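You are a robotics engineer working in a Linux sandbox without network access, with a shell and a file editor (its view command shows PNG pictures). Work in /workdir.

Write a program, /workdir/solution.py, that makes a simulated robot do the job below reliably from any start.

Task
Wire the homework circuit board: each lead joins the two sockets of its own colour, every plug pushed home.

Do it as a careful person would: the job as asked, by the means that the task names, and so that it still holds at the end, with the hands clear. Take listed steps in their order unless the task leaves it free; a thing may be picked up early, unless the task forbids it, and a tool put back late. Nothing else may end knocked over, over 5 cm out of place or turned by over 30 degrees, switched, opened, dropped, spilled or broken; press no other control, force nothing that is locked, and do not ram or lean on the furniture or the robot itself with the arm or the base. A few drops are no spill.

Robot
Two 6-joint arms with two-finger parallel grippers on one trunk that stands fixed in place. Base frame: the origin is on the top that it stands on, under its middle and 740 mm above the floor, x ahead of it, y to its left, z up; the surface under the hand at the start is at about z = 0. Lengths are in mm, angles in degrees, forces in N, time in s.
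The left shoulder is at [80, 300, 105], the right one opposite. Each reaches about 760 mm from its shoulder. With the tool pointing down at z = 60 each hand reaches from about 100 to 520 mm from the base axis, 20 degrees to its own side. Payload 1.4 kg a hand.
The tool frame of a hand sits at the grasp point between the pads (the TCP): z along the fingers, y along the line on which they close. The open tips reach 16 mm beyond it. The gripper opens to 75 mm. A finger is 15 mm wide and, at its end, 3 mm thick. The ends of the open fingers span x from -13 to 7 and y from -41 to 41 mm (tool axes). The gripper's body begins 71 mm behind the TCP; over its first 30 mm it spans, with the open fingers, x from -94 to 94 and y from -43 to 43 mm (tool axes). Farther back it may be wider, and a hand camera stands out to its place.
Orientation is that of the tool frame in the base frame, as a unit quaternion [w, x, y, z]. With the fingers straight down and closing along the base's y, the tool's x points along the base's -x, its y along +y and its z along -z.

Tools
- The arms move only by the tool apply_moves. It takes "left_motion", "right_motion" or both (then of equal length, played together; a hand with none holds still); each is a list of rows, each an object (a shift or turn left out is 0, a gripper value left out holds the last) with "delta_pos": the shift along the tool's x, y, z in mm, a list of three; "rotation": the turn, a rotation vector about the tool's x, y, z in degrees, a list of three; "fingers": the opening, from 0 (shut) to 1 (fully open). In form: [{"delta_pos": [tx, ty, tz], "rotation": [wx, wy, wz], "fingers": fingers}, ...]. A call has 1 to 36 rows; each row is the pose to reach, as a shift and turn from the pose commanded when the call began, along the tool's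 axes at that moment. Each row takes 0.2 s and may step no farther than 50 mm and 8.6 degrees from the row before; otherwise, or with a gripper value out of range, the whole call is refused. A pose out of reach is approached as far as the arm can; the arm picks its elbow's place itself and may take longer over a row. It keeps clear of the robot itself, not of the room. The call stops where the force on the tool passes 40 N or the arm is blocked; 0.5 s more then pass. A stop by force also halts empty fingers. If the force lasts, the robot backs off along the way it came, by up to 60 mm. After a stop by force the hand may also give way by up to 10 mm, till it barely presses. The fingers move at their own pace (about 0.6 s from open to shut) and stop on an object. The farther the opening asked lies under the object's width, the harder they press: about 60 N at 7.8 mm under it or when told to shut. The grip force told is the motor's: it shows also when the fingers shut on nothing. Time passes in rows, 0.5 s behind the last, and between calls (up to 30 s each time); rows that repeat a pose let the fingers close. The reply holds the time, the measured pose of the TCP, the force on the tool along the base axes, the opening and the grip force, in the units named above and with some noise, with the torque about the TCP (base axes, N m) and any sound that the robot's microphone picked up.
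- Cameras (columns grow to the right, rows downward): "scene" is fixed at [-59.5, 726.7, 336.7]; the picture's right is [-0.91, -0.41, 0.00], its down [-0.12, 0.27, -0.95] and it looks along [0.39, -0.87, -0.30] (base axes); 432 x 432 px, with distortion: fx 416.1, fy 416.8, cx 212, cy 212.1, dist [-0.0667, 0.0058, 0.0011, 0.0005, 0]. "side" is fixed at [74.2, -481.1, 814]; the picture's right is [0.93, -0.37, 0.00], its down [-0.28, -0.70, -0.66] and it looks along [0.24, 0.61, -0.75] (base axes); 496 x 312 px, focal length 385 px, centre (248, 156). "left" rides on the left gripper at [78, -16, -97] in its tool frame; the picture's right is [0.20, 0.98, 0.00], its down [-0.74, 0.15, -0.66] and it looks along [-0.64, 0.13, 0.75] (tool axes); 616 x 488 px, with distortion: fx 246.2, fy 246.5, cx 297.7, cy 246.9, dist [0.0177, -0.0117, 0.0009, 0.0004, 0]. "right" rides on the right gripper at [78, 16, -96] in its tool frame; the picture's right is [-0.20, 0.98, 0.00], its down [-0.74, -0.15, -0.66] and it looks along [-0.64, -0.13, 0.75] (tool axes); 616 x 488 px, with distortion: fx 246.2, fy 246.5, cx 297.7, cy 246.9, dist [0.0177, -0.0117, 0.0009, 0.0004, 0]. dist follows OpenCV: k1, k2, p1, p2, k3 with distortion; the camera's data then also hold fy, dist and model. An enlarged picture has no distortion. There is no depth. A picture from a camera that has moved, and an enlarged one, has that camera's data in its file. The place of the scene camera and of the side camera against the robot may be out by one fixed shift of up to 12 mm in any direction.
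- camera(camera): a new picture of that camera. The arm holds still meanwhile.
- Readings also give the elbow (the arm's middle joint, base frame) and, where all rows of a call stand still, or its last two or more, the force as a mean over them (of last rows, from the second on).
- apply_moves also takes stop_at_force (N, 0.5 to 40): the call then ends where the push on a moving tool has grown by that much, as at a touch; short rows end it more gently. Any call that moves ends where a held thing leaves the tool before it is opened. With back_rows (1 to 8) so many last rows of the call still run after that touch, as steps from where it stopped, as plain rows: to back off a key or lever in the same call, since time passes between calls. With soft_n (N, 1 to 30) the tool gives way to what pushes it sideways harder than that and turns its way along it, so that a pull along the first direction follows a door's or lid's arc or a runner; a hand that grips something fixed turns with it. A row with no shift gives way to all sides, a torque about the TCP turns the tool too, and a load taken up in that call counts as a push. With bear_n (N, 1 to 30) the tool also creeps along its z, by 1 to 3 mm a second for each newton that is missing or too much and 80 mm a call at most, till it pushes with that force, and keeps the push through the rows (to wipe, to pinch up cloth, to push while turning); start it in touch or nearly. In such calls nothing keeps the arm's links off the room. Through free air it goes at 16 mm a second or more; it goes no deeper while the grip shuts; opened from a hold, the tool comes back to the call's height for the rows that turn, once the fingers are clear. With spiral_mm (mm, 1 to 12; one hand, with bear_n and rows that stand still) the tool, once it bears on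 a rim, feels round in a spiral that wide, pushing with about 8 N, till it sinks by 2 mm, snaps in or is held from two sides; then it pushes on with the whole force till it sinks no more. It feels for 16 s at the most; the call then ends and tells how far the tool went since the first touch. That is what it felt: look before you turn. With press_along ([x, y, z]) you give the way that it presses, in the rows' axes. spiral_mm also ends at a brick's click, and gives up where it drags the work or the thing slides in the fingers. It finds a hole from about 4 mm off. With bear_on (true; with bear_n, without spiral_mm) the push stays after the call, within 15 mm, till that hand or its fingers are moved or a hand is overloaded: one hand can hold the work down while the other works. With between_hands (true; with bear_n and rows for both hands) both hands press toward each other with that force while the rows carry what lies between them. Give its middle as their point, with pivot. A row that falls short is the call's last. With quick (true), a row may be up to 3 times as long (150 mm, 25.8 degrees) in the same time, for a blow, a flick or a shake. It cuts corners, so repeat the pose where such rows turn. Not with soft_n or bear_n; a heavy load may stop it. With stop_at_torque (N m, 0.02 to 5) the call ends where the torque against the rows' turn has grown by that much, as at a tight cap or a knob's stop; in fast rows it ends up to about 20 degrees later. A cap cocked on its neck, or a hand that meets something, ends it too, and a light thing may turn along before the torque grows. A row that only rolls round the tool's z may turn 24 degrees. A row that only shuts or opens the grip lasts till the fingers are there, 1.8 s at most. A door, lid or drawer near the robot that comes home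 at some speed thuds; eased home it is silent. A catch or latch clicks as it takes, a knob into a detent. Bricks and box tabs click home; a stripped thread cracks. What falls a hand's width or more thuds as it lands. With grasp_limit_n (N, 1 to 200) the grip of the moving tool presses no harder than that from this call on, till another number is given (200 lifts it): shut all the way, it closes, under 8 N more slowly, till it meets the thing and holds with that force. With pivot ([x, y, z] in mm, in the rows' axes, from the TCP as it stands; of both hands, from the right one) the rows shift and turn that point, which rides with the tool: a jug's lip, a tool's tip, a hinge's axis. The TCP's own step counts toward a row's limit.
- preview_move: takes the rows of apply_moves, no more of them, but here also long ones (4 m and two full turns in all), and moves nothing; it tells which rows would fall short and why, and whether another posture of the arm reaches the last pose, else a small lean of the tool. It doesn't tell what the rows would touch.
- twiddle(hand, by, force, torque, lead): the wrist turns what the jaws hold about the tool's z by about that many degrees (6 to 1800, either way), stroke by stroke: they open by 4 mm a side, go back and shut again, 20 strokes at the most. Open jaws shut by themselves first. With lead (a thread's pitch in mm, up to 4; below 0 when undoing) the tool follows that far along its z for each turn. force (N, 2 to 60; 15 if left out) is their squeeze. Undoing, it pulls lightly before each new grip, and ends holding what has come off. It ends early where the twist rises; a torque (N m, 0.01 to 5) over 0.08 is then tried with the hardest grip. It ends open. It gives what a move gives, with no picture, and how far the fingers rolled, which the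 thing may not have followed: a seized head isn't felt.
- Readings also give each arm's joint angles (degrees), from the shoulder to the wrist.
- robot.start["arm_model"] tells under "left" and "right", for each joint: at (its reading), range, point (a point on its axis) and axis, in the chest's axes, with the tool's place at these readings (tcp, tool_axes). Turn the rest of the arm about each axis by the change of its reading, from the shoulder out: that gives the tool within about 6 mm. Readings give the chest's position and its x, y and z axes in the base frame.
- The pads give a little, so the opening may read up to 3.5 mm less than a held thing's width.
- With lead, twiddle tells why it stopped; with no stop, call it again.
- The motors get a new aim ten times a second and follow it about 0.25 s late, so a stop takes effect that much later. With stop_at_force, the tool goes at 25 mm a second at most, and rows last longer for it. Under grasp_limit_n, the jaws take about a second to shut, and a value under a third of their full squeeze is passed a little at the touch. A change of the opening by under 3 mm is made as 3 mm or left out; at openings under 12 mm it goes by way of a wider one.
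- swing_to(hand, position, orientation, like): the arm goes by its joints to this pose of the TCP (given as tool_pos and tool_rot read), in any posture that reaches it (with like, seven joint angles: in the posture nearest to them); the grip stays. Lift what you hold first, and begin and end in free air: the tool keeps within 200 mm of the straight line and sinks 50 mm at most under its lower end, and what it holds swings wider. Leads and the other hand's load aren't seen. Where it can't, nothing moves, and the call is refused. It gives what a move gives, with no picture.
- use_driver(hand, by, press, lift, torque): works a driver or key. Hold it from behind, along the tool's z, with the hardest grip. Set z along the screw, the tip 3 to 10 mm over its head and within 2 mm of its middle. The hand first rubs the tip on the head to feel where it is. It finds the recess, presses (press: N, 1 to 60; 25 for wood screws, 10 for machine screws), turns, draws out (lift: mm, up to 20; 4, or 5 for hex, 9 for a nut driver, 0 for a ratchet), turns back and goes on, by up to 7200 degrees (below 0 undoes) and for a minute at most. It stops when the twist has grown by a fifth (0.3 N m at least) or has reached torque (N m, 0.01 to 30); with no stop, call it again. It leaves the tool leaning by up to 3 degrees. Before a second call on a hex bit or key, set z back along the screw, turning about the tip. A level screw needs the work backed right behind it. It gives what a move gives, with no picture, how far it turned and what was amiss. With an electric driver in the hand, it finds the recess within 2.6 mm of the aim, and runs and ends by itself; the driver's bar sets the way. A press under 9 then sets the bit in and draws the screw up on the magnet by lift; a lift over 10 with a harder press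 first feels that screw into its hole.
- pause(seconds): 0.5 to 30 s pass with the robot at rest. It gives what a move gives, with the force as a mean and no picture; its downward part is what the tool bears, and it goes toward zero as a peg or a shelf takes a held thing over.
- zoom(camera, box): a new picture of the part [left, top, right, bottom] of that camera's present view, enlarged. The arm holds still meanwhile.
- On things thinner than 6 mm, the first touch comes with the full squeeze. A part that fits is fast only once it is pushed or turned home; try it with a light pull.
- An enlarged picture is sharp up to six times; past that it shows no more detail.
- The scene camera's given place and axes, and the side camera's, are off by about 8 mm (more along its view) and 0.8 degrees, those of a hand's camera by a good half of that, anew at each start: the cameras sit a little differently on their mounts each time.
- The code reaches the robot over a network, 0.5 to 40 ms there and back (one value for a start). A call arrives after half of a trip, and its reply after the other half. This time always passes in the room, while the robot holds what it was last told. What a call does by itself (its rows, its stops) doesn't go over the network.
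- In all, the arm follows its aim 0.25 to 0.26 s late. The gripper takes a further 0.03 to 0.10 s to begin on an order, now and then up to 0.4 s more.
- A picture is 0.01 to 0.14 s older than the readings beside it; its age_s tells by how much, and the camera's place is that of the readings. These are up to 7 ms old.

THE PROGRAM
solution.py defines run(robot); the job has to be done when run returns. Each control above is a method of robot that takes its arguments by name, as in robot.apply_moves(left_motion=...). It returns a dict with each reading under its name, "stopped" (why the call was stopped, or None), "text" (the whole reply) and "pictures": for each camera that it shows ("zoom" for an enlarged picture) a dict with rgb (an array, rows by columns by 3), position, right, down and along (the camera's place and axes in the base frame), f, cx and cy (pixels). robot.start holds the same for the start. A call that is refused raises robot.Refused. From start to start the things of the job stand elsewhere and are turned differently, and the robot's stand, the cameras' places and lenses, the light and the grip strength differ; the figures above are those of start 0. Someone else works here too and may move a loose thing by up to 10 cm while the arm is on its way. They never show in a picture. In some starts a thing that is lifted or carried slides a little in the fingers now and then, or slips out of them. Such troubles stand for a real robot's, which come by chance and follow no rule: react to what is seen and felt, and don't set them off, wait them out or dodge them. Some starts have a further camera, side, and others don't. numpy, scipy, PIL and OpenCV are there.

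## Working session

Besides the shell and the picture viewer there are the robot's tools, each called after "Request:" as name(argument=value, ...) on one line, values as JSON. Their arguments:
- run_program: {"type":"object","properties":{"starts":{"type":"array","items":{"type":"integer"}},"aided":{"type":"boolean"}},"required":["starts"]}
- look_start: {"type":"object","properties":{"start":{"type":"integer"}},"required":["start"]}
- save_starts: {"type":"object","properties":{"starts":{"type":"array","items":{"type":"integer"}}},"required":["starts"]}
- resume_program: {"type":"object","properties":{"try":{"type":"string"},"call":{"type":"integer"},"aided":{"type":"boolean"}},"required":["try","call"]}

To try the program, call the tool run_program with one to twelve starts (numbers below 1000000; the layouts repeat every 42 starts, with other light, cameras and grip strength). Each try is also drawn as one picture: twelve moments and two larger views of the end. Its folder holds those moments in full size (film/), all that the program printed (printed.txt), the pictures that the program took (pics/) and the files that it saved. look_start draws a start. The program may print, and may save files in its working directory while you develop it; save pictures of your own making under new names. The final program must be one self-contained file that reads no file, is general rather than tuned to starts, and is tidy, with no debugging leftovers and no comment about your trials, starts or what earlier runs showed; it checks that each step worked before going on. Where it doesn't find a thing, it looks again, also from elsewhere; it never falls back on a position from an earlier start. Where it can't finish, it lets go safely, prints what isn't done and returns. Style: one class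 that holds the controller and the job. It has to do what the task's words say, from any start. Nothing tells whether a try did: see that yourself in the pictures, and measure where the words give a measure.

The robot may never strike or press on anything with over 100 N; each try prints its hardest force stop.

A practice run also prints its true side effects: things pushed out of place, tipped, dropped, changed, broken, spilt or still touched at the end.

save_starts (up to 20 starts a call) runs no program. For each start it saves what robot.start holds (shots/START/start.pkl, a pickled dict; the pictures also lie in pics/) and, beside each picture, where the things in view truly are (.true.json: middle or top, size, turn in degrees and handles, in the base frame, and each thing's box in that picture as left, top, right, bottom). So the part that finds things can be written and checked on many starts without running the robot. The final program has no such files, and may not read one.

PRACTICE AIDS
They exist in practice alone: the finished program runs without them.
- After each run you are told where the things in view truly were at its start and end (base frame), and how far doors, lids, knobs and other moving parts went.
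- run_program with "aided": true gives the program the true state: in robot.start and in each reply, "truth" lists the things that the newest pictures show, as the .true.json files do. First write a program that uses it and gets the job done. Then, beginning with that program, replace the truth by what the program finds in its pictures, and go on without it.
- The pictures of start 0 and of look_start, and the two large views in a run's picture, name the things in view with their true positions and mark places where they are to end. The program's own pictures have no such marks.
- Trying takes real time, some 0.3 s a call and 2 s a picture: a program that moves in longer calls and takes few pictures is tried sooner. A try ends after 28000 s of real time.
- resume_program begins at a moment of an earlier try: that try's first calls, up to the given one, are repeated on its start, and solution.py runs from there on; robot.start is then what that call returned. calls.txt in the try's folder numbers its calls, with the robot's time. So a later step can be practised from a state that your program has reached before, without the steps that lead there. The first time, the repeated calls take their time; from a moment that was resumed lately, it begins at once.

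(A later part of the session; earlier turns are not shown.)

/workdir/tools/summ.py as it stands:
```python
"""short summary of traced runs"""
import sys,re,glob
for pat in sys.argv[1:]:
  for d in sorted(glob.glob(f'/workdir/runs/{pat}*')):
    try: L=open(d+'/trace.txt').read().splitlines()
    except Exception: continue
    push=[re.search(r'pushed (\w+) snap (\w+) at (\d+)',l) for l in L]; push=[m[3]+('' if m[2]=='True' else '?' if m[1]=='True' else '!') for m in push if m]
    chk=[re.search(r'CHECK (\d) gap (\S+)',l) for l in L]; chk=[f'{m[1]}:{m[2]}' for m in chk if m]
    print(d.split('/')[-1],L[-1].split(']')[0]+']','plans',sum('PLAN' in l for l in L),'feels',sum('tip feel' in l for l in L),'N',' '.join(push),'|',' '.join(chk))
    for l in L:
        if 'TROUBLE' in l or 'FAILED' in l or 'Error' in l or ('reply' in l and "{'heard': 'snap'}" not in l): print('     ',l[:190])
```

Request:
run_program(starts=[84,85,87,88,89,90,91,92,93,94,107,108], aided=true)

```text
start 84: the program ran to its end; ended at 899 s after 636 calls; force stops 0; side effects: none; picture: runs/041_start84/film.png
truly, at the start (base frame, mm): yellow test lead middle [212.0, 104.0, 6.0]; yellow banana plug middle [201.0, 231.0, 6.0], turned -1.0 degrees; yellow banana plug middle [242.0, 230.0, 6.0], turned -1.0 degrees; blue test lead middle [286.0, 86.0, 4.0]; blue banana plug middle [271.0, 212.0, 6.0], turned 0.0 degrees; blue banana plug middle [312.0, 212.0, 6.0], turned 0.0 degrees; red test lead middle [391.0, -26.0, 4.0]; black test lead middle [352.0, 93.0, 4.0]; black banana plug middle [346.0, 212.0, 6.0], turned -3.0 degrees; black banana plug middle [386.0, 210.0, 6.0], turned -3.0 degrees; homework circuit board middle [520.0, 115.0, 62.0], turned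 -82.0 degrees; yellow fish t-shirt middle [476.0, 628.0, 32.0], its own corners (two of the hem, then the upper outer ends) [[458.0, 619.0, 21.0], [479.0, 613.0, 1.0], [495.0, 688.0, 1.0], [500.0, 523.0, 8.0]], the middle of its top edge [538.0, 624.0, 1.0], 19% lying open
truly, at the end (base frame, mm): yellow test lead middle [341.0, 125.0, 27.0]; yellow banana plug middle [443.0, 249.0, 45.0], turned -82.0 degrees; yellow banana plug middle [469.0, 46.0, 45.0], turned -82.0 degrees; blue test lead middle [354.0, 95.0, 26.0]; blue banana plug middle [476.0, 5.0, 45.0], turned -81.0 degrees; blue banana plug middle [448.0, 208.0, 45.0], turned 98.0 degrees; red test lead middle [401.0, 82.0, 39.0]; red banana plug middle [454.0, 168.0, 45.0], turned -83.0 degrees; red banana plug middle [465.0, 86.0, 45.0], turned -83.0 degrees; black test lead middle [359.0, 38.0, 23.0]; black banana plug middle [459.0, 127.0, 45.0], turned -81.0 degrees; black banana plug middle [481.0, -36.0, 45.0], turned -81.0 degrees; yellow fish t-shirt middle [476.0, 628.0, 32.0], its own corners (two of the hem, then the upper outer ends) [[458.0, 619.0, 21.0], [479.0, 613.0, 1.0], [495.0, 688.0, 1.0], [500.0, 523.0, 8.0]], the middle of its top edge [538.0, 624.0, 1.0], 19% lying open; homework circuit board middle [522.0, 115.0, 62.0], turned -82.0 degrees
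seated [0, 1, 2, 3, 4, 5, 6, 7] calls 636 real 1225 s

start 85: the program ran to its end; ended at 918 s after 692 calls; force stops 0; side effects: none; picture: runs/041_start85/film.png
truly, at the start (base frame, mm): yellow test lead middle [205.0, 155.0, 5.0]; yellow banana plug middle [165.0, 278.0, 6.0], turned 7.0 degrees; yellow banana plug middle [206.0, 283.0, 6.0], turned 7.0 degrees; blue test lead middle [272.0, 171.0, 5.0]; blue banana plug middle [264.0, 296.0, 6.0], turned -3.0 degrees; blue banana plug middle [305.0, 294.0, 6.0], turned -2.0 degrees; red test lead middle [332.0, -189.0, 5.0]; red banana plug middle [216.0, -208.0, 6.0], turned 90.0 degrees; red banana plug middle [216.0, -168.0, 6.0], turned 90.0 degrees; black test lead middle [257.0, 97.0, 5.0]; black banana plug middle [291.0, 211.0, 6.0], turned -22.0 degrees; black banana plug middle [328.0, 195.0, 6.0], turned -22.0 degrees; homework circuit board middle [466.0, 117.0, 62.0], turned -107.0 degrees; yellow fish t-shirt middle [426.0, 628.0, 32.0], its own corners (two of the hem, then the upper outer ends) [[408.0, 619.0, 21.0], [429.0, 613.0, 1.0], [445.0, 688.0, 1.0], [450.0, 523.0, 8.0]], the middle of its top edge [488.0, 624.0, 1.0], 19% lying open
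truly, at the end (base frame, mm): yellow test lead middle [306.0, 200.0, 28.0]; yellow banana plug middle [450.0, 272.0, 45.0], turned -106.0 degrees; yellow banana plug middle [390.0, 76.0, 45.0], turned -106.0 degrees; blue test lead middle [330.0, 133.0, 25.0]; blue banana plug middle [379.0, 36.0, 45.0], turned -107.0 degrees; blue banana plug middle [437.0, 232.0, 45.0], turned -104.0 degrees; red test lead middle [353.0, 164.0, 31.0]; red banana plug middle [426.0, 193.0, 45.0], turned -107.0 degrees; red banana plug middle [403.0, 114.0, 45.0], turned -107.0 degrees; black test lead middle [324.0, 75.0, 18.0]; black banana plug middle [414.0, 154.0, 45.0], turned -106.0 degrees; black banana plug middle [366.0, -3.0, 45.0], turned -107.0 degrees; yellow fish t-shirt middle [426.0, 628.0, 32.0], its own corners (two of the hem, then the upper outer ends) [[408.0, 619.0, 21.0], [429.0, 613.0, 1.0], [445.0, 688.0, 1.0], [450.0, 523.0, 8.0]], the middle of its top edge [488.0, 624.0, 1.0], 19% lying open; homework circuit board middle [466.0, 117.0, 62.0], turned -107.0 degrees
the fingers did not close on the black plug alone
seated [0, 1, 2, 3, 4, 5, 6, 7] calls 692 real 1315 s

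start 87: the program ran to its end; ended at 953 s after 700 calls; force stops 0; side effects: none; picture: runs/041_start87/film.png
truly, at the start (base frame, mm): yellow test lead middle [226.0, 56.0, 5.0]; yellow banana plug middle [201.0, 182.0, 6.0], turned 2.0 degrees; yellow banana plug middle [243.0, 184.0, 6.0], turned 2.0 degrees; blue test lead middle [272.0, 121.0, 5.0]; blue banana plug middle [290.0, 248.0, 6.0], turned -19.0 degrees; blue banana plug middle [327.0, 235.0, 6.0], turned -19.0 degrees; red test lead middle [381.0, -256.0, 5.0]; red banana plug middle [264.0, -263.0, 6.0], turned 84.0 degrees; red banana plug middle [269.0, -223.0, 6.0], turned 84.0 degrees; black test lead middle [354.0, 41.0, 3.0]; black banana plug middle [331.0, 158.0, 6.0], turned 4.0 degrees; black banana plug middle [372.0, 161.0, 6.0], turned 4.0 degrees; homework circuit board middle [476.0, 68.0, 62.0], turned -96.0 degrees; yellow fish t-shirt middle [476.0, 578.0, 32.0], its own corners (two of the hem, then the upper outer ends) [[458.0, 569.0, 21.0], [479.0, 563.0, 1.0], [495.0, 638.0, 1.0], [500.0, 473.0, 8.0]], the middle of its top edge [538.0, 574.0, 1.0], 19% lying open
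truly, at the end (base frame, mm): yellow test lead middle [311.0, 107.0, 23.0]; yellow banana plug middle [430.0, 216.0, 45.0], turned 84.0 degrees; yellow banana plug middle [410.0, 13.0, 45.0], turned -96.0 degrees; blue test lead middle [346.0, 65.0, 25.0]; blue banana plug middle [426.0, 176.0, 45.0], turned -94.0 degrees; blue banana plug middle [406.0, -28.0, 45.0], turned 84.0 degrees; red test lead middle [308.0, 98.0, 23.0]; red banana plug middle [414.0, 53.0, 45.0], turned 85.0 degrees; red banana plug middle [422.0, 135.0, 45.0], turned -96.0 degrees; black test lead middle [324.0, 13.0, 24.0]; black banana plug middle [402.0, -69.0, 45.0], turned -96.0 degrees; black banana plug middle [418.0, 94.0, 45.0], turned -95.0 degrees; yellow fish t-shirt middle [476.0, 578.0, 32.0], its own corners (two of the hem, then the upper outer ends) [[458.0, 569.0, 21.0], [479.0, 563.0, 1.0], [495.0, 638.0, 1.0], [500.0, 473.0, 8.0]], the middle of its top edge [538.0, 574.0, 1.0], 19% lying open; homework circuit board middle [476.0, 68.0, 62.0], turned -96.0 degrees
the left hand was stopped in row 4 (left hand): the held thing left the tool; the commanded pose is now the measured one
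the left hand cannot reach [ 260. -163.  108.]
seated [0, 1, 2, 3, 4, 5, 6, 7] calls 700 real 1324 s

start 88: the program ran to its end; ended at 987 s after 761 calls; force stops 0; side effects: none; picture: runs/041_start88/film.png
truly, at the start (base frame, mm): yellow test lead middle [217.0, 159.0, 7.0]; yellow banana plug middle [159.0, 274.0, 6.0], turned 18.0 degrees; yellow banana plug middle [198.0, 286.0, 6.0], turned 18.0 degrees; blue test lead middle [247.0, 80.0, 6.0]; blue banana plug middle [214.0, 204.0, 6.0], turned 4.0 degrees; blue banana plug middle [255.0, 207.0, 6.0], turned 4.0 degrees; red test lead middle [290.0, -210.0, 5.0]; red banana plug middle [174.0, -197.0, 6.0], turned 74.0 degrees; red banana plug middle [185.0, -158.0, 6.0], turned 74.0 degrees; black test lead middle [285.0, 81.0, 3.0]; black banana plug middle [295.0, 201.0, 6.0], turned -13.0 degrees; black banana plug middle [334.0, 191.0, 6.0], turned -13.0 degrees; homework circuit board middle [446.0, 170.0, 62.0], turned -79.0 degrees; yellow fish t-shirt middle [426.0, 628.0, 32.0], its own corners (two of the hem, then the upper outer ends) [[408.0, 619.0, 21.0], [429.0, 613.0, 1.0], [445.0, 688.0, 1.0], [450.0, 523.0, 8.0]], the middle of its top edge [488.0, 624.0, 1.0], 19% lying open; tape measure middle [202.0, -275.0, -192.0], turned 10.0 degrees; pin tin middle [200.0, -190.0, -192.0], turned 4.0 degrees
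truly, at the end (base frame, mm): yellow test lead middle [302.0, 173.0, 24.0]; yellow banana plug middle [361.0, 299.0, 45.0], turned 101.0 degrees; yellow banana plug middle [399.0, 98.0, 45.0], turned -79.0 degrees; blue test lead middle [299.0, 134.0, 18.0]; blue banana plug middle [406.0, 58.0, 45.0], turned -78.0 degrees; blue banana plug middle [368.0, 259.0, 45.0], turned -79.0 degrees; red test lead middle [301.0, 131.0, 23.0]; red banana plug middle [391.0, 138.0, 45.0], turned -79.0 degrees; red banana plug middle [376.0, 219.0, 45.0], turned -78.0 degrees; black test lead middle [291.0, 88.0, 18.0]; black banana plug middle [384.0, 179.0, 45.0], turned -77.0 degrees; black banana plug middle [414.0, 18.0, 45.0], turned 98.0 degrees; yellow fish t-shirt middle [426.0, 628.0, 32.0], its own corners (two of the hem, then the upper outer ends) [[408.0, 619.0, 21.0], [429.0, 613.0, 1.0], [445.0, 688.0, 1.0], [450.0, 523.0, 8.0]], the middle of its top edge [488.0, 624.0, 1.0], 19% lying open; homework circuit board middle [446.0, 170.0, 62.0], turned -79.0 degrees; tape measure middle [202.0, -275.0, -192.0], turned 10.0 degrees; pin tin middle [200.0, -190.0, -192.0], turned 4.0 degrees
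the fingers did not close on the yellow plug alone
seated [0, 1, 2, 3, 4, 5, 6, 7] calls 761 real 1438 s

start 89: the program ran to its end; ended at 910 s after 654 calls; force stops 0; side effects: none; picture: runs/041_start89/film.png
truly, at the start (base frame, mm): yellow test lead middle [169.0, 85.0, 5.0]; yellow banana plug middle [153.0, 212.0, 6.0], turned 0.0 degrees; yellow banana plug middle [195.0, 212.0, 6.0], turned 0.0 degrees; blue test lead middle [236.0, 169.0, 7.0]; blue banana plug middle [255.0, 295.0, 6.0], turned -16.0 degrees; blue banana plug middle [294.0, 283.0, 6.0], turned -16.0 degrees; red test lead middle [262.0, -170.0, 5.0]; red banana plug middle [145.0, -180.0, 6.0], turned 86.0 degrees; red banana plug middle [148.0, -140.0, 6.0], turned 86.0 degrees; black test lead middle [333.0, 65.0, 3.0]; black banana plug middle [291.0, 177.0, 6.0], turned 14.0 degrees; black banana plug middle [332.0, 187.0, 6.0], turned 14.0 degrees; homework circuit board middle [449.0, 154.0, 62.0], turned -90.0 degrees; yellow fish t-shirt middle [426.0, 628.0, 32.0], its own corners (two of the hem, then the upper outer ends) [[408.0, 619.0, 21.0], [429.0, 613.0, 1.0], [445.0, 688.0, 1.0], [450.0, 523.0, 8.0]], the middle of its top edge [488.0, 624.0, 1.0], 19% lying open
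truly, at the end (base frame, mm): yellow test lead middle [275.0, 201.0, 28.0]; yellow banana plug middle [388.0, 297.0, 45.0], turned -89.0 degrees; yellow banana plug middle [389.0, 92.0, 45.0], turned -89.0 degrees; blue test lead middle [274.0, 148.0, 25.0]; blue banana plug middle [388.0, 256.0, 45.0], turned -89.0 degrees; blue banana plug middle [389.0, 51.0, 45.0], turned -90.0 degrees; red test lead middle [322.0, 161.0, 29.0]; red banana plug middle [388.0, 215.0, 45.0], turned -90.0 degrees; red banana plug middle [389.0, 133.0, 45.0], turned -24.0 degrees; black test lead middle [280.0, 93.0, 19.0]; black banana plug middle [389.0, 174.0, 45.0], turned -87.0 degrees; black banana plug middle [390.0, 10.0, 45.0], turned -89.0 degrees; yellow fish t-shirt middle [426.0, 628.0, 32.0], its own corners (two of the hem, then the upper outer ends) [[408.0, 619.0, 21.0], [429.0, 613.0, 1.0], [445.0, 688.0, 1.0], [450.0, 523.0, 8.0]], the middle of its top edge [488.0, 624.0, 1.0], 19% lying open; homework circuit board middle [449.0, 154.0, 62.0], turned -90.0 degrees
seated [0, 1, 2, 3, 4, 5, 6, 7] calls 654 real 1275 s

start 90: the program ran to its end; ended at 969 s after 707 calls; force stops 0; side effects: none; picture: runs/041_start90/film.png
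truly, at the start (base frame, mm): yellow test lead middle [170.0, 65.0, 6.0]; yellow banana plug middle [147.0, 191.0, 6.0], turned 4.0 degrees; yellow banana plug middle [187.0, 193.0, 6.0], turned 3.0 degrees; blue test lead middle [237.0, 36.0, 5.0]; blue banana plug middle [221.0, 162.0, 6.0], turned 0.0 degrees; blue banana plug middle [261.0, 162.0, 6.0], turned 0.0 degrees; red test lead middle [320.0, -223.0, 5.0]; red banana plug middle [209.0, -263.0, 6.0], turned 101.0 degrees; red banana plug middle [202.0, -223.0, 6.0], turned 100.0 degrees; black test lead middle [318.0, 58.0, 3.0]; black banana plug middle [295.0, 175.0, 6.0], turned 4.0 degrees; black banana plug middle [336.0, 178.0, 6.0], turned 4.0 degrees; homework circuit board middle [438.0, 116.0, 62.0], turned -98.0 degrees; yellow fish t-shirt middle [426.0, 578.0, 32.0], its own corners (two of the hem, then the upper outer ends) [[408.0, 569.0, 21.0], [429.0, 563.0, 1.0], [445.0, 638.0, 1.0], [450.0, 473.0, 8.0]], the middle of its top edge [488.0, 574.0, 1.0], 19% lying open
truly, at the end (base frame, mm): yellow test lead middle [272.0, 181.0, 24.0]; yellow banana plug middle [402.0, 266.0, 45.0], turned -98.0 degrees; yellow banana plug middle [372.0, 64.0, 45.0], turned -98.0 degrees; blue test lead middle [328.0, 118.0, 38.0]; blue banana plug middle [396.0, 226.0, 45.0], turned -97.0 degrees; blue banana plug middle [366.0, 23.0, 45.0], turned -98.0 degrees; red test lead middle [361.0, 141.0, 73.0]; red banana plug middle [378.0, 104.0, 45.0], turned -101.0 degrees; red banana plug middle [390.0, 185.0, 45.0], turned -98.0 degrees; black test lead middle [268.0, 60.0, 35.0]; black banana plug middle [384.0, 145.0, 45.0], turned -98.0 degrees; black banana plug middle [360.0, -17.0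, 45.0], turned -99.0 degrees; yellow fish t-shirt middle [426.0, 578.0, 32.0], its own corners (two of the hem, then the upper outer ends) [[408.0, 569.0, 21.0], [429.0, 563.0, 1.0], [445.0, 638.0, 1.0], [450.0, 473.0, 8.0]], the middle of its top edge [488.0, 574.0, 1.0], 19% lying open; homework circuit board middle [440.0, 116.0, 62.0], turned -98.0 degrees
seated [0, 1, 2, 3, 4, 5, 6, 7] calls 707 real 1594 s

start 91: the program ran to its end; ended at 1407 s after 977 calls; force stops 0; side effects: none; picture: runs/041_start91/film.png
truly, at the start (base frame, mm): yellow test lead middle [175.0, 85.0, 5.0]; yellow banana plug middle [153.0, 212.0, 6.0], turned 0.0 degrees; yellow banana plug middle [195.0, 212.0, 6.0], turned 0.0 degrees; blue test lead middle [250.0, 86.0, 4.0]; blue banana plug middle [223.0, 212.0, 6.0], turned 0.0 degrees; blue banana plug middle [264.0, 212.0, 6.0], turned 2.0 degrees; red test lead middle [254.0, -242.0, 5.0]; red banana plug middle [145.0, -199.0, 6.0], turned 59.0 degrees; red banana plug middle [166.0, -164.0, 6.0], turned 59.0 degrees; black test lead middle [293.0, 116.0, 4.0]; black banana plug middle [303.0, 236.0, 6.0], turned -14.0 degrees; black banana plug middle [342.0, 226.0, 6.0], turned -13.0 degrees; homework circuit board middle [458.0, 98.0, 62.0], turned -97.0 degrees; yellow fish t-shirt middle [426.0, 628.0, 32.0], its own corners (two of the hem, then the upper outer ends) [[408.0, 619.0, 21.0], [429.0, 613.0, 1.0], [445.0, 688.0, 1.0], [450.0, 523.0, 8.0]], the middle of its top edge [488.0, 624.0, 1.0], 19% lying open
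truly, at the end (base frame, mm): yellow test lead middle [288.0, 154.0, 27.0]; yellow banana plug middle [416.0, 247.0, 45.0], turned -96.0 degrees; yellow banana plug middle [392.0, 44.0, 45.0], turned -96.0 degrees; blue test lead middle [307.0, 108.0, 23.0]; blue banana plug middle [387.0, 3.0, 45.0], turned -96.0 degrees; blue banana plug middle [411.0, 206.0, 45.0], turned 82.0 degrees; red test lead middle [296.0, 129.0, 24.0]; red banana plug middle [397.0, 84.0, 45.0], turned 83.0 degrees; red banana plug middle [406.0, 166.0, 45.0], turned -97.0 degrees; black test lead middle [302.0, 61.0, 27.0]; black banana plug middle [382.0, -38.0, 45.0], turned -96.0 degrees; black banana plug middle [401.0, 125.0, 45.0], turned -96.0 degrees; yellow fish t-shirt middle [426.0, 628.0, 32.0], its own corners (two of the hem, then the upper outer ends) [[408.0, 619.0, 21.0], [429.0, 613.0, 1.0], [445.0, 688.0, 1.0], [450.0, 523.0, 8.0]], the middle of its top edge [488.0, 624.0, 1.0], 19% lying open; homework circuit board middle [459.0, 97.0, 62.0], turned -97.0 degrees
the yellow plug did not go into its socket
the left hand was stopped in row 8 (left hand): the held thing left the tool; the commanded pose is now the measured one
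the fingers did not close on the yellow plug alone
the fingers did not close on the yellow plug alone
the yellow plug did not go into its socket
seated [0, 1, 2, 3, 4, 5, 6, 7] calls 977 real 2135 s

start 92: the program ran to its end; ended at 927 s after 680 calls; force stops 0; side effects: none; picture: runs/041_start92/film.png
truly, at the start (base frame, mm): yellow test lead middle [159.0, 102.0, 6.0]; yellow banana plug middle [152.0, 230.0, 6.0], turned -3.0 degrees; yellow banana plug middle [192.0, 227.0, 6.0], turned -3.0 degrees; blue test lead middle [299.0, 167.0, 3.0]; blue banana plug middle [253.0, 286.0, 6.0], turned 12.0 degrees; blue banana plug middle [292.0, 294.0, 6.0], turned 12.0 degrees; red test lead middle [314.0, -188.0, 5.0]; red banana plug middle [197.0, -182.0, 6.0], turned 78.0 degrees; red banana plug middle [205.0, -142.0, 6.0], turned 78.0 degrees; black test lead middle [305.0, 63.0, 4.0]; black banana plug middle [302.0, 181.0, 6.0], turned -2.0 degrees; black banana plug middle [343.0, 179.0, 6.0], turned -1.0 degrees; homework circuit board middle [438.0, 159.0, 62.0], turned -86.0 degrees; yellow fish t-shirt middle [426.0, 628.0, 32.0], its own corners (two of the hem, then the upper outer ends) [[408.0, 619.0, 21.0], [429.0, 613.0, 1.0], [445.0, 688.0, 1.0], [450.0, 523.0, 8.0]], the middle of its top edge [488.0, 624.0, 1.0], 19% lying open
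truly, at the end (base frame, mm): yellow test lead middle [259.0, 184.0, 28.0]; yellow banana plug middle [369.0, 299.0, 45.0], turned -86.0 degrees; yellow banana plug middle [382.0, 94.0, 45.0], turned -86.0 degrees; blue test lead middle [294.0, 137.0, 27.0]; blue banana plug middle [384.0, 53.0, 45.0], turned 93.0 degrees; blue banana plug middle [371.0, 258.0, 45.0], turned -85.0 degrees; red test lead middle [293.0, 172.0, 35.0]; red banana plug middle [374.0, 217.0, 45.0], turned -86.0 degrees; red banana plug middle [379.0, 135.0, 45.0], turned -87.0 degrees; black test lead middle [271.0, 84.0, 24.0]; black banana plug middle [376.0, 176.0, 45.0], turned -86.0 degrees; black banana plug middle [387.0, 12.0, 45.0], turned -86.0 degrees; yellow fish t-shirt middle [426.0, 628.0, 32.0], its own corners (two of the hem, then the upper outer ends) [[408.0, 619.0, 21.0], [429.0, 613.0, 1.0], [445.0, 688.0, 1.0], [450.0, 523.0, 8.0]], the middle of its top edge [488.0, 624.0, 1.0], 19% lying open; homework circuit board middle [438.0, 159.0, 62.0], turned -86.0 degrees
seated [0, 1, 2, 3, 4, 5, 6, 7] calls 680 real 1291 s

start 93: the program ran to its end; ended at 1029 s after 760 calls; force stops 0; side effects: none; picture: runs/041_start93/film.png
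truly, at the start (base frame, mm): yellow test lead middle [199.0, 162.0, 6.0]; yellow banana plug middle [203.0, 291.0, 6.0], turned -10.0 degrees; yellow banana plug middle [244.0, 283.0, 6.0], turned -11.0 degrees; blue test lead middle [297.0, 74.0, 5.0]; blue banana plug middle [270.0, 193.0, 6.0], turned 4.0 degrees; blue banana plug middle [301.0, 206.0, 6.0], turned 3.0 degrees; red test lead middle [355.0, -208.0, 5.0]; red banana plug middle [238.0, -201.0, 6.0], turned 77.0 degrees; red banana plug middle [248.0, -162.0, 6.0], turned 77.0 degrees; black test lead middle [322.0, 148.0, 3.0]; black banana plug middle [336.0, 267.0, 6.0], turned -16.0 degrees; black banana plug middle [375.0, 256.0, 6.0], turned -16.0 degrees; homework circuit board middle [461.0, 110.0, 62.0], turned -90.0 degrees; yellow fish t-shirt middle [476.0, 628.0, 32.0], its own corners (two of the hem, then the upper outer ends) [[458.0, 619.0, 21.0], [479.0, 613.0, 1.0], [495.0, 688.0, 1.0], [500.0, 523.0, 8.0]], the middle of its top edge [538.0, 624.0, 1.0], 19% lying open
truly, at the end (base frame, mm): yellow test lead middle [284.0, 146.0, 28.0]; yellow banana plug middle [400.0, 253.0, 45.0], turned -89.0 degrees; yellow banana plug middle [401.0, 48.0, 45.0], turned -90.0 degrees; blue test lead middle [308.0, 106.0, 28.0]; blue banana plug middle [402.0, 8.0, 45.0], turned -88.0 degrees; blue banana plug middle [400.0, 212.0, 45.0], turned 86.0 degrees; red test lead middle [291.0, 138.0, 27.0]; red banana plug middle [400.0, 171.0, 45.0], turned -89.0 degrees; red banana plug middle [401.0, 89.0, 45.0], turned -90.0 degrees; black test lead middle [387.0, 36.0, 37.0]; black banana plug middle [402.0, -34.0, 45.0], turned 91.0 degrees; black banana plug middle [401.0, 130.0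, 45.0], turned -89.0 degrees; yellow fish t-shirt middle [476.0, 628.0, 32.0], its own corners (two of the hem, then the upper outer ends) [[458.0, 619.0, 21.0], [479.0, 613.0, 1.0], [495.0, 688.0, 1.0], [500.0, 523.0, 8.0]], the middle of its top edge [538.0, 624.0, 1.0], 19% lying open; homework circuit board middle [461.0, 110.0, 62.0], turned -90.0 degrees
seated [0, 1, 2, 3, 4, 5, 6, 7] calls 760 real 1578 s

start 94: the program ran to its end; ended at 1109 s after 799 calls; force stops 0; side effects: none; picture: runs/041_start94/film.png
truly, at the start (base frame, mm): yellow test lead middle [129.0, 57.0, 6.0]; yellow banana plug middle [100.0, 181.0, 6.0], turned 6.0 degrees; yellow banana plug middle [140.0, 186.0, 6.0], turned 6.0 degrees; blue test lead middle [187.0, 36.0, 5.0]; blue banana plug middle [171.0, 162.0, 6.0], turned 0.0 degrees; blue banana plug middle [213.0, 162.0, 6.0], turned 0.0 degrees; red test lead middle [290.0, -165.0, 4.0]; red banana plug middle [176.0, -189.0, 6.0], turned 94.0 degrees; red banana plug middle [174.0, -148.0, 6.0], turned 94.0 degrees; black test lead middle [252.0, 48.0, 4.0]; black banana plug middle [240.0, 167.0, 6.0], turned 0.0 degrees; black banana plug middle [281.0, 166.0, 6.0], turned 0.0 degrees; homework circuit board middle [383.0, 44.0, 62.0], turned -82.0 degrees; yellow fish t-shirt middle [376.0, 578.0, 32.0], its own corners (two of the hem, then the upper outer ends) [[358.0, 569.0, 21.0], [379.0, 563.0, 1.0], [395.0, 638.0, 1.0], [400.0, 473.0, 8.0]], the middle of its top edge [438.0, 574.0, 1.0], 19% lying open
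truly, at the end (base frame, mm): yellow test lead middle [234.0, 70.0, 28.0]; yellow banana plug middle [342.0, 187.0, 45.0], turned -90.0 degrees; yellow banana plug middle [342.0, -18.0, 45.0], turned -89.0 degrees; blue test lead middle [298.0, 19.0, 27.0]; blue banana plug middle [342.0, 146.0, 45.0], turned -90.0 degrees; blue banana plug middle [342.0, -59.0, 45.0], turned 86.0 degrees; red test lead middle [289.0, 49.0, 29.0]; red banana plug middle [342.0, 105.0, 45.0], turned -90.0 degrees; red banana plug middle [342.0, 23.0, 45.0], turned 90.0 degrees; black test lead middle [255.0, -19.0, 19.0]; black banana plug middle [342.0, -100.0, 45.0], turned -90.0 degrees; black banana plug middle [342.0, 64.0, 45.0], turned -88.0 degrees; yellow fish t-shirt middle [376.0, 578.0, 32.0], its own corners (two of the hem, then the upper outer ends) [[358.0, 569.0, 21.0], [379.0, 563.0, 1.0], [395.0, 638.0, 1.0], [400.0, 473.0, 8.0]], the middle of its top edge [438.0, 574.0, 1.0], 19% lying open; homework circuit board middle [402.0, 44.0, 62.0], turned -90.0 degrees
the yellow plug did not go into its socket
seated [0, 1, 2, 3, 4, 5, 6, 7] calls 799 real 1706 s

start 107: the program ran to its end; ended at 1461 s after 1019 calls; force stops 0; side effects: none; picture: runs/041_start107/film.png
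truly, at the start (base frame, mm): yellow test lead middle [218.0, -15.0, 6.0]; yellow banana plug middle [203.0, 112.0, 6.0], turned 0.0 degrees; yellow banana plug middle [243.0, 112.0, 6.0], turned 0.0 degrees; blue test lead middle [287.0, -14.0, 5.0]; blue banana plug middle [271.0, 112.0, 6.0], turned 0.0 degrees; blue banana plug middle [311.0, 112.0, 6.0], turned 0.0 degrees; red test lead middle [358.0, -309.0, 5.0]; red banana plug middle [240.0, -309.0, 6.0], turned 81.0 degrees; red banana plug middle [247.0, -269.0, 6.0], turned 80.0 degrees; black test lead middle [359.0, -33.0, 3.0]; black banana plug middle [341.0, 85.0, 6.0], turned 2.0 degrees; black banana plug middle [382.0, 86.0, 6.0], turned 2.0 degrees; homework circuit board middle [461.0, 68.0, 62.0], turned -89.0 degrees; yellow fish t-shirt middle [476.0, 528.0, 32.0], its own corners (two of the hem, then the upper outer ends) [[458.0, 519.0, 21.0], [479.0, 513.0, 1.0], [495.0, 588.0, 1.0], [500.0, 423.0, 8.0]], the middle of its top edge [538.0, 524.0, 1.0], 19% lying open
truly, at the end (base frame, mm): yellow test lead middle [306.0, 90.0, 22.0]; yellow banana plug middle [403.0, 6.0, 45.0], turned -88.0 degrees; yellow banana plug middle [398.0, 210.0, 45.0], turned -88.0 degrees; blue test lead middle [299.0, 66.0, 29.0]; blue banana plug middle [399.0, 170.0, 45.0], turned -88.0 degrees; blue banana plug middle [403.0, -35.0, 45.0], turned -89.0 degrees; red test lead middle [378.0, 80.0, 71.0]; red banana plug middle [402.0, 47.0, 45.0], turned 90.0 degrees; red banana plug middle [400.0, 129.0, 45.0], turned -89.0 degrees; black test lead middle [307.0, -16.0, 35.0]; black banana plug middle [401.0, 88.0, 45.0], turned -90.0 degrees; black banana plug middle [404.0, -76.0, 45.0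], turned -89.0 degrees; yellow fish t-shirt middle [476.0, 528.0, 32.0], its own corners (two of the hem, then the upper outer ends) [[458.0, 519.0, 21.0], [479.0, 513.0, 1.0], [495.0, 588.0, 1.0], [500.0, 423.0, 8.0]], the middle of its top edge [538.0, 524.0, 1.0], 19% lying open; homework circuit board middle [461.0, 68.0, 62.0], turned -89.0 degrees
the red plug did not go into its socket
the red plug cannot be pushed in as it is held
the red plug does not lie as it was seen
the red plug did not go into its socket
seated [0, 1, 2, 3, 4, 5, 6, 7] calls 1019 real 2426 s

start 108: the program ran to its end; ended at 989 s after 705 calls; force stops 0; side effects: none; picture: runs/041_start108/film.png
truly, at the start (base frame, mm): yellow test lead middle [168.0, 85.0, 6.0]; yellow banana plug middle [153.0, 212.0, 6.0], turned 0.0 degrees; yellow banana plug middle [193.0, 212.0, 6.0], turned 0.0 degrees; blue test lead middle [237.0, 86.0, 4.0]; blue banana plug middle [221.0, 212.0, 6.0], turned 0.0 degrees; blue banana plug middle [263.0, 212.0, 6.0], turned 0.0 degrees; red test lead middle [341.0, -76.0, 5.0]; red banana plug middle [232.0, -120.0, 6.0], turned 102.0 degrees; red banana plug middle [224.0, -80.0, 6.0], turned 102.0 degrees; black test lead middle [300.0, 104.0, 4.0]; black banana plug middle [293.0, 223.0, 6.0], turned -3.0 degrees; black banana plug middle [333.0, 221.0, 6.0], turned -3.0 degrees; homework circuit board middle [416.0, 149.0, 62.0], turned -91.0 degrees; yellow fish t-shirt middle [426.0, 628.0, 32.0], its own corners (two of the hem, then the upper outer ends) [[408.0, 619.0, 21.0], [429.0, 613.0, 1.0], [445.0, 688.0, 1.0], [450.0, 523.0, 8.0]], the middle of its top edge [488.0, 624.0, 1.0], 19% lying open
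truly, at the end (base frame, mm): yellow test lead middle [240.0, 188.0, 29.0]; yellow banana plug middle [358.0, 293.0, 45.0], turned -90.0 degrees; yellow banana plug middle [355.0, 88.0, 45.0], turned -91.0 degrees; blue test lead middle [252.0, 147.0, 21.0]; blue banana plug middle [357.0, 252.0, 45.0], turned -90.0 degrees; blue banana plug middle [355.0, 47.0, 45.0], turned -91.0 degrees; red test lead middle [333.0, 158.0, 26.0]; red banana plug middle [357.0, 211.0, 45.0], turned -91.0 degrees; red banana plug middle [356.0, 129.0, 45.0], turned -90.0 degrees; black test lead middle [297.0, 134.0, 30.0]; black banana plug middle [356.0, 170.0, 45.0], turned 90.0 degrees; black banana plug middle [354.0, 6.0, 45.0], turned -91.0 degrees; yellow fish t-shirt middle [426.0, 628.0, 32.0], its own corners (two of the hem, then the upper outer ends) [[408.0, 619.0, 21.0], [429.0, 613.0, 1.0], [445.0, 688.0, 1.0], [450.0, 523.0, 8.0]], the middle of its top edge [488.0, 624.0, 1.0], 19% lying open; homework circuit board middle [416.0, 149.0, 62.0], turned -91.0 degrees
seated [0, 1, 2, 3, 4, 5, 6, 7] calls 705 real 1404 s
```

```bash
cd /workdir && python3 tools/summ.py 041 | cut -c1-200; python3 - <<'EOF'
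import re,glob,numpy as np
for d in sorted(glob.glob('runs/041*')):
    a=[]
    for l in open(d+'/trace.txt'):
        m=re.search(r'glide \w+ lags \[(.*?)\]',l)
        if m: a+=[float(x) for x in m[1].split()]
    a=np.array(a); print(d,len(a),np.sort(a)[-5:])
EOF
```

```text
041_start107 [1018 1456s] plans 18 feels 33 N 13 9 13 17 9 9 13! 9 13 | 7:-1.0 3:-1.0 6:-0.8 1:-0.8 5:-0.8 0:-0.8 2:-0.8 4:-1.0 0:-0.8 1:-0.8 2:-0.8 3:-0.2 4:0.0 5:-0.5 6:-0.5 7:-0.8
      [635 929s] TROUBLE the red plug did not go into its socket
      [729 1058s] TROUBLE the red plug cannot be pushed in as it is held
      [755 1096s] TROUBLE the red plug does not lie as it was seen
      [893 1294s] TROUBLE the red plug did not go into its socket
041_start108 [705 989s] plans 12 feels 13 N 9 13 9 13 13 9 13 13 | 7:-0.8 3:-0.5 6:-1.0 1:0.0 5:-0.8 0:-0.5 2:-0.8 4:-0.8 0:-0.5 1:0.0 2:-0.8 3:-0.8 4:-0.8 5:-0.2 6:-0.2 7:-0.2
041_start84 [636 899s] plans 9 feels 10 N 9 13 9 9 13 13 9 9 | 7:-0.8 3:-0.5 6:-0.8 1:-0.5 5:0.8 0:-0.5 4:-0.8 2:-0.8 0:-0.5 1:-0.5 2:-0.5 3:-1.0 4:-1.0 5:0.8 6:-0.5 7:-0.5
041_start85 [692 918s] plans 11 feels 11 N 9 13 9 13 9 13 13 13 | 3:-0.5 7:0.0 1:0.0 6:-0.5 5:0.2 0:-1.0 2:-0.8 4:-0.8 0:-0.5 1:0.2 2:-0.8 3:-0.5 4:-0.8 5:0.5 6:-0.5 7:0.5
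      [119 160s] TROUBLE the fingers did not close on the black plug alone
041_start87 [700 954s] plans 12 feels 10 N 17 9 13 9 9 13 13 13 | 3:-0.8 7:-0.5 1:-0.5 6:-0.8 5:-0.8 0:-0.5 2:-0.5 4:-0.5 0:-0.5 1:-0.5 2:-0.5 3:-0.8 4:-0.5 5:-0.8 6:-0.8 7:-0.8
      [505 703s]     reply stopped in row 4 (left hand): the held thing left the tool; the commanded pose is now the measured one {}
      [505 703s] TROUBLE the left hand was stopped in row 4 (left hand): the held thing left the tool; the commanded pose is now the measured one
041_start88 [761 987s] plans 12 feels 9 N 9 9 17 13 13 9 13 9 | 7:-0.5 3:-0.5 6:-0.8 1:-0.5 5:-0.5 0:-0.5 4:-0.8 2:-0.2 0:-0.5 1:-0.5 2:-0.2 3:-0.5 4:-0.8 5:-0.8 6:-0.5 7:-0.5
      [342 458s] TROUBLE the fingers did not close on the yellow plug alone
041_start89 [654 910s] plans 10 feels 13 N 9 13 13 13 9 13 13 9 | 7:-0.5 3:-0.5 6:-0.2 1:-0.8 5:-0.5 0:-0.5 2:-0.5 4:-0.5 0:-0.5 1:-0.5 2:-0.5 3:-0.8 4:-0.8 5:-0.5 6:-0.2 7:-0.5
041_start90 [707 969s] plans 11 feels 13 N 9 13 9 17 9 13 9 21 | 3:-0.5 7:-0.5 6:-0.5 1:-0.5 5:-0.2 0:-0.8 2:-0.5 4:-0.8 0:-0.5 1:-0.5 2:-0.5 3:-0.2 4:-0.8 5:-0.2 6:-0.5 7:-0.2
041_start91 [977 1407s] plans 16 feels 45 N 9 9 9 13 13 13 13 13 | 3:-0.5 7:-0.8 6:-0.2 1:-0.8 5:-0.2 0:-0.5 2:-0.5 4:-0.8 0:-0.5 1:-0.5 2:-0.8 3:-0.2 4:-0.8 5:-0.2 6:-0.5 7:-0.5
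      [510 748s] TROUBLE the yellow plug did not go into its socket
      [565 831s]     reply stopped in row 8 (left hand): the held thing left the tool; the commanded pose is now the measured one {}
      [565 831s] TROUBLE the left hand was stopped in row 8 (left hand): the held thing left the tool; the commanded pose is now the measured one
      [591 873s] TROUBLE the fingers did not close on the yellow plug alone
      [608 892s] TROUBLE the fingers did not close on the yellow plug alone
      [697 1029s] TROUBLE the yellow plug did not go into its socket
041_start92 [680 927s] plans 11 feels 9 N 17 9 9 9 13 9 13 9 | 7:-0.8 3:-0.5 6:-0.5 1:-0.5 5:-0.5 0:-0.8 2:-0.5 4:-0.5 0:-0.5 1:-0.5 2:-0.5 3:-0.5 4:-0.5 5:-0.5 6:-0.5 7:-0.5
041_start93 [760 1029s] plans 13 feels 14 N 17 9 9 13 27 13 9 13 | 3:-1.0 7:-0.5 6:-0.5 1:-0.8 5:-1.0 0:-0.8 2:-0.5 4:-1.0 0:-0.8 1:-0.8 2:-0.5 3:-1.0 4:-1.2 5:-0.8 6:-0.8 7:-0.8
041_start94 [798 1105s] plans 12 feels 16 N 9 9 9 9 13 21! 17! 13 13 13 | 3:-0.5 7:-1.0 1:-0.5 6:-1.0 5:-1.0 0:-0.5 2:-0.5 4:-0.5 0:-0.5 1:-0.5 2:-0.5 3:-0.2 4:-0.5 5:-0.8 6:-1.0 7:-1.0
      [538 761s] TROUBLE the yellow plug did not go into its socket
runs/041_start107 208 [6. 6. 7. 7. 7.]
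runs/041_start108 151 [ 6.  6.  6.  7. 10.]
runs/041_start84 131 [6. 6. 6. 7. 7.]
runs/041_start85 153 [6. 7. 7. 7. 7.]
runs/041_start87 150 [7. 7. 7. 7. 8.]
runs/041_start88 162 [6. 7. 7. 8. 9.]
runs/041_start89 137 [6. 6. 6. 6. 7.]
runs/041_start90 175 [7. 7. 7. 7. 9.]
runs/041_start91 188 [7. 7. 7. 8. 9.]
runs/041_start92 152 [7. 7. 7. 8. 9.]
runs/041_start93 166 [5. 6. 6. 6. 7.]
runs/041_start94 162 [6. 6. 7. 7. 7.]
```

```bash
cd /workdir && awk -F'[][ ]' '$2>=452 && $2<=600' runs/041_start94/trace.txt | grep -v "preview\|glide\|inspect\|survey" | cut -c1-140
```

```text
[454 630s]   low look [229.4  71.4  14.5] 13 edge 0.60
[458 634s]   touch left off [ 0.1  0.4 -7.9] F [0.0, 2.1, 1.6]
[462 637s]   touch left off [ 0.4 -0.8  0.2] F [0.2, -0.6, -0.3]
[466 641s]   shut 10.9 54.0
[467 642s]   picked w 10.9 53.9 held [-4.1  0.  12.9]
[468 642s]   held change along 5.0 up -0.1 side -0.7 pitch 2.0 tip 5.2 looks 1
[472 648s]   held change along -0.0 up -0.2 side -0.0 pitch -1.0 tip 0.8 looks 2
[473 648s]   socket moved [ 0.  -0.1 -0.3] vs filtered [ 0.2 -0.  -0.3] lean [-0.  -0.6]
[473 648s]   push 0 roll 0.0 holder [34. -7. 36.] hd 15 tilt 36 force 32 cost 2.4
[475 653s]   socket moved [ 0.4  0.1 -0.3] vs filtered [ 0.1 -0.  -0.3] lean [ 0.  -0.6]
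[479 657s]   touch right off [-0.5 -0.7  2.2] F [-1.4, -2.6, 0.7]
[482 662s]   holding [ 26.  -11.1  25.7] F [1.6, 0.3, 29.8] turn [-2.3  1.5 -0.2] 
[484 664s]   held change along -0.0 up 0.0 side 0.0 pitch 0.0 tip 0.0 looks 3
[485 664s]   socket moved [ 0.6 -0.5  0. ] vs filtered [ 0.1 -0.1  0. ] lean [-0.  -0.4]
[487 666s]   held change along -0.0 up -0.0 side 0.0 pitch -0.0 tip 0.0 looks 4
[488 666s]   socket moved [ 0.6  1.  -0.1] vs filtered [ 0.1  0.1 -0.1] lean [ 0.  -0.3]
[490 668s]   socket moved [-0.5 -0.6 -0.2] vs filtered [ 0.  -0.  -0.2] lean [-0.  -0.3]
[490 668s]     tip touch [16.9 -3.8 16.9] axis [1.3 3.4] F [-1.  3. -2.] lag 1
[494 671s]   held change along -0.0 up -0.0 side 0.0 pitch -0.0 tip 0.0 looks 5
[495 671s]   socket moved [-0.  -0.1 -0.1] vs filtered [ 0.1 -0.  -0.1] lean [-0.  -0.2]
[497 674s]   socket moved [ 1.   0.6 -0. ] vs filtered [ 0.1  0.  -0. ] lean [ 0.  -0.1]
[497 674s]     tip touch [12.  -2.4 19.4] axis [1.1 3.5] F [-1.  1. -1.] lag 4
[498 679s]     tip feel_ [ 2.3 -0.   2.4] axis [1.5 4.1] F [-1.  1. -1.] lag 2
[499 684s]     tip feel_ [ 2.2 -0.3  0.7] axis [1.7 4.2] F [-1. -1.  0.] lag 2
[500 689s]     tip feel_ [ 2.4 -0.1  0.5] axis [1.5 4.1] F [ 0. -1.  0.] lag 1
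[501 694s]     tip feel_ [ 3.1  0.3 -0.3] axis [1.5 4.2] F [-3.  0.  1.] lag 1
[502 699s]     tip push_ [ 8.4 -1.9 -2.8] axis [-1.1 -1.2] F [-12.   0.   1.] lag 58
[503 703s]     tip push_ [ 8.9 -2.1 -2.6] axis [-0.7 -1.5] F [-13.  -1.   1.] lag 80
[504 707s]     tip push_ [13.3 -1.5 -0.5] axis [-0.5 -0.4] F [-17.   1.  -0.] lag 99
[505 711s]     tip push_ [42.5  4.4 16. ] axis [2.9 7. ] F [-13.  -0.  -3.] lag 93
[507 714s]   held change along -3.3 up -0.2 side 1.1 pitch 0.7 tip 3.5 looks 1
[508 714s]   socket moved [22.7  5.8 -0.1] vs filtered [-0.   0.  -0.1] lean [ 0.1 -0.2]
[508 714s]     tip push_ [25.1  7.  12. ] axis [7.2 7.3] F [-3.  2. -3.] lag 3
[508 714s]    pushed False snap False at 21 N grip 53.7
[511 716s]   socket moved [-0.5 -0.9 -0.4] vs filtered [ 0.2 -0.1 -0.4] lean [-0.1 -0.2]
[511 716s]     tip plug_ [-4.   8.1 11.3] axis [ 4.7 -0.2] F [ 1.  0. -0.] lag 1
[513 718s]   held change along -0.0 up -0.4 side -0.0 pitch -1.5 tip 1.1 looks 2
[514 718s]   socket moved [ 0.3 -0.5 -0.2] vs filtered [ 0.2 -0.  -0.2] lean [-0.1 -0.3]
[516 719s]   held change along -0.0 up 1.2 side -0.0 pitch 4.7 tip 3.6 looks 3
[517 719s]   socket moved [ 1.   1.3 -0.4] vs filtered [ 0.5  0.1 -0.4] lean [-0.1 -0.6]
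[519 722s]   socket moved [ 0.5 -0.1  0.1] vs filtered [ 0.1 -0.   0.1] lean [-0.  -0.2]
[519 722s]     tip touch [18.5 -3.5 17.6] axis [1.  3.9] F [-3.  3. -3.] lag 2
[523 725s]   held change along -0.1 up -1.2 side -0.0 pitch -5.0 tip 3.8 looks 4
[524 725s]   socket moved [-0.2 -0.4 -0.4] vs filtered [ 0.4 -0.1 -0.4] lean [-0.1 -0.5]
[526 728s]   socket moved [ 0.5  0.2 -0.2] vs filtered [ 0.1  0.  -0.2] lean [-0.  -0.2]
[526 728s]     tip touch [17.  -2.6 22.2] axis [0.9 3.6] F [-3.  0. -1.] lag 2
[527 733s]     tip feel_ [ 2.2 -1.   3.6] axis [1.4 4.8] F [0. 0. 1.] lag 1
[528 738s]     tip feel_ [2.5 0.6 0.7] axis [1.4 4.9] F [-2. -1. -1.] lag 1
[529 742s]     tip feel_ [ 3.1 -0.7 -0. ] axis [1.5 4.8] F [-0. -0. -0.] lag 2
[530 747s]     tip push_ [ 6.9 -1.7  0. ] axis [-0.8 -1.1] F [-15.   0.   3.] lag 65
[531 752s]     tip push_ [12.2 -0.4  4.6] axis [-0.3 -0.1] F [-18.   2.   5.] lag 84
[532 756s]     tip push_ [26.3 -0.5 14.8] axis [-0.5  3.5] F [-20.   1.   4.] lag 94
[534 758s]   held change along -0.0 up 0.4 side -0.0 pitch 1.8 tip 1.3 looks 5
[535 758s]   socket moved [15.1  3.2 -0.2] vs filtered [ 1.   0.1 -0.2] lean [-0.3 -0. ]
[535 758s]     tip push_ [25.1  1.  11.1] axis [1.9 4.7] F [ 2. -0.  1.] lag 3
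[535 758s]    pushed False snap False at 17 N grip 54.3
[538 761s]   socket moved [ 0.3 -0.9 -0.3] vs filtered [ 0.2 -0.1 -0.3] lean [-0.1 -0.3]
[538 761s]     tip plug_ [-3.9  2.5 10.6] axis [ 3. -0.] F [2. 0. 0.] lag 1
[538 761s] TROUBLE the yellow plug did not go into its socket
[551 784s]   touch left off [ 0.4 -8.1 -0.5] F [0.6, -0.9, 1.5]
[553 786s] STEP seated [1, 3, 5, 6, 7]
[558 791s] PLAN yellow [291. 263.] left flip 0.0 skew 0.0 roll 0.0 tilt 30.0 ahead 10.0 open 25.0 cost 2.0 land None
[563 799s]   low look [287.  263.7   8. ] -15 edge 0.64
[566 801s]   touch left off [ 0.9  0.4 -2.3] F [1.1, -1.6, 1.0]
[570 806s]   shut 10.9 54.0
[571 807s]   picked w 10.9 53.7 held [-5.4 -0.  15. ]
[572 807s]   held change along 2.7 up -1.3 side 0.5 pitch -0.6 tip 3.2 looks 1
[576 812s]   held change along -0.0 up 0.0 side -0.0 pitch 0.0 tip 0.0 looks 2
[577 812s]   socket moved [-0.  -0.5 -0.6] vs filtered [ 0.2 -0.1 -0.6] lean [-0.1 -0.3]
[577 812s]   push 0 roll 0.0 holder [ 36. -79.  36.] hd -15 tilt 20 force 32 cost 2.7
[579 816s]   socket moved [ 0.4 -0.1 -0.7] vs filtered [ 0.3 -0.1 -0.7] lean [-0.1 -0.2]
[583 820s]   touch right off [ 0.3 -0.7  3.3] F [-2.7, -2.7, -0.4]
[586 824s]   holding [ 30.8 -81.7  28.1] F [2.2, 1.9, 28.7] turn [-1.4  1.7 -0.1] 
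[588 827s]   held change along -0.0 up 0.0 side 0.0 pitch 0.0 tip 0.0 looks 3
[589 827s]   socket moved [ 1.4  0.2 -0.2] vs filtered [ 0.2  0.  -0.2] lean [-0.  -0.3]
[591 828s]   held change along -0.0 up 0.0 side 0.0 pitch 0.0 tip 0.0 looks 4
[592 828s]   socket moved [ 1.   1.2 -0.2] vs filtered [ 0.2  0.1 -0.2] lean [-0.  -0.2]
[594 830s]   socket moved [ 0.9 -0.   0. ] vs filtered [ 0.2 -0.   0. ] lean [-0. -0.]
[594 830s]     tip touch [0.  0.8 6.7] axis [ 0. -0.] F [-6. -0. -1.] lag 22
[595 835s]     tip feel_ [4.  0.1 0.6] axis [0.7 0.9] F [-1.  1. -1.] lag 19
[596 840s]     tip push_ [13.5  0.3  1. ] axis [-0.2 -0.3] F [-10.   0.   0.] lag 64
[597 844s]     reply None {'heard': 'snap'}
[597 844s]     tip push_ [17.8 -0.1  1.4] axis [ 0.3 -0.1] F [-11.  -1.   0.] lag 87
[598 846s]     tip push_ [15.5  0.3  0.1] axis [ 0.1 -0.8] F [-1.  1. -2.] lag 2
[598 846s]    pushed True snap True at 13 N grip 53.9
```

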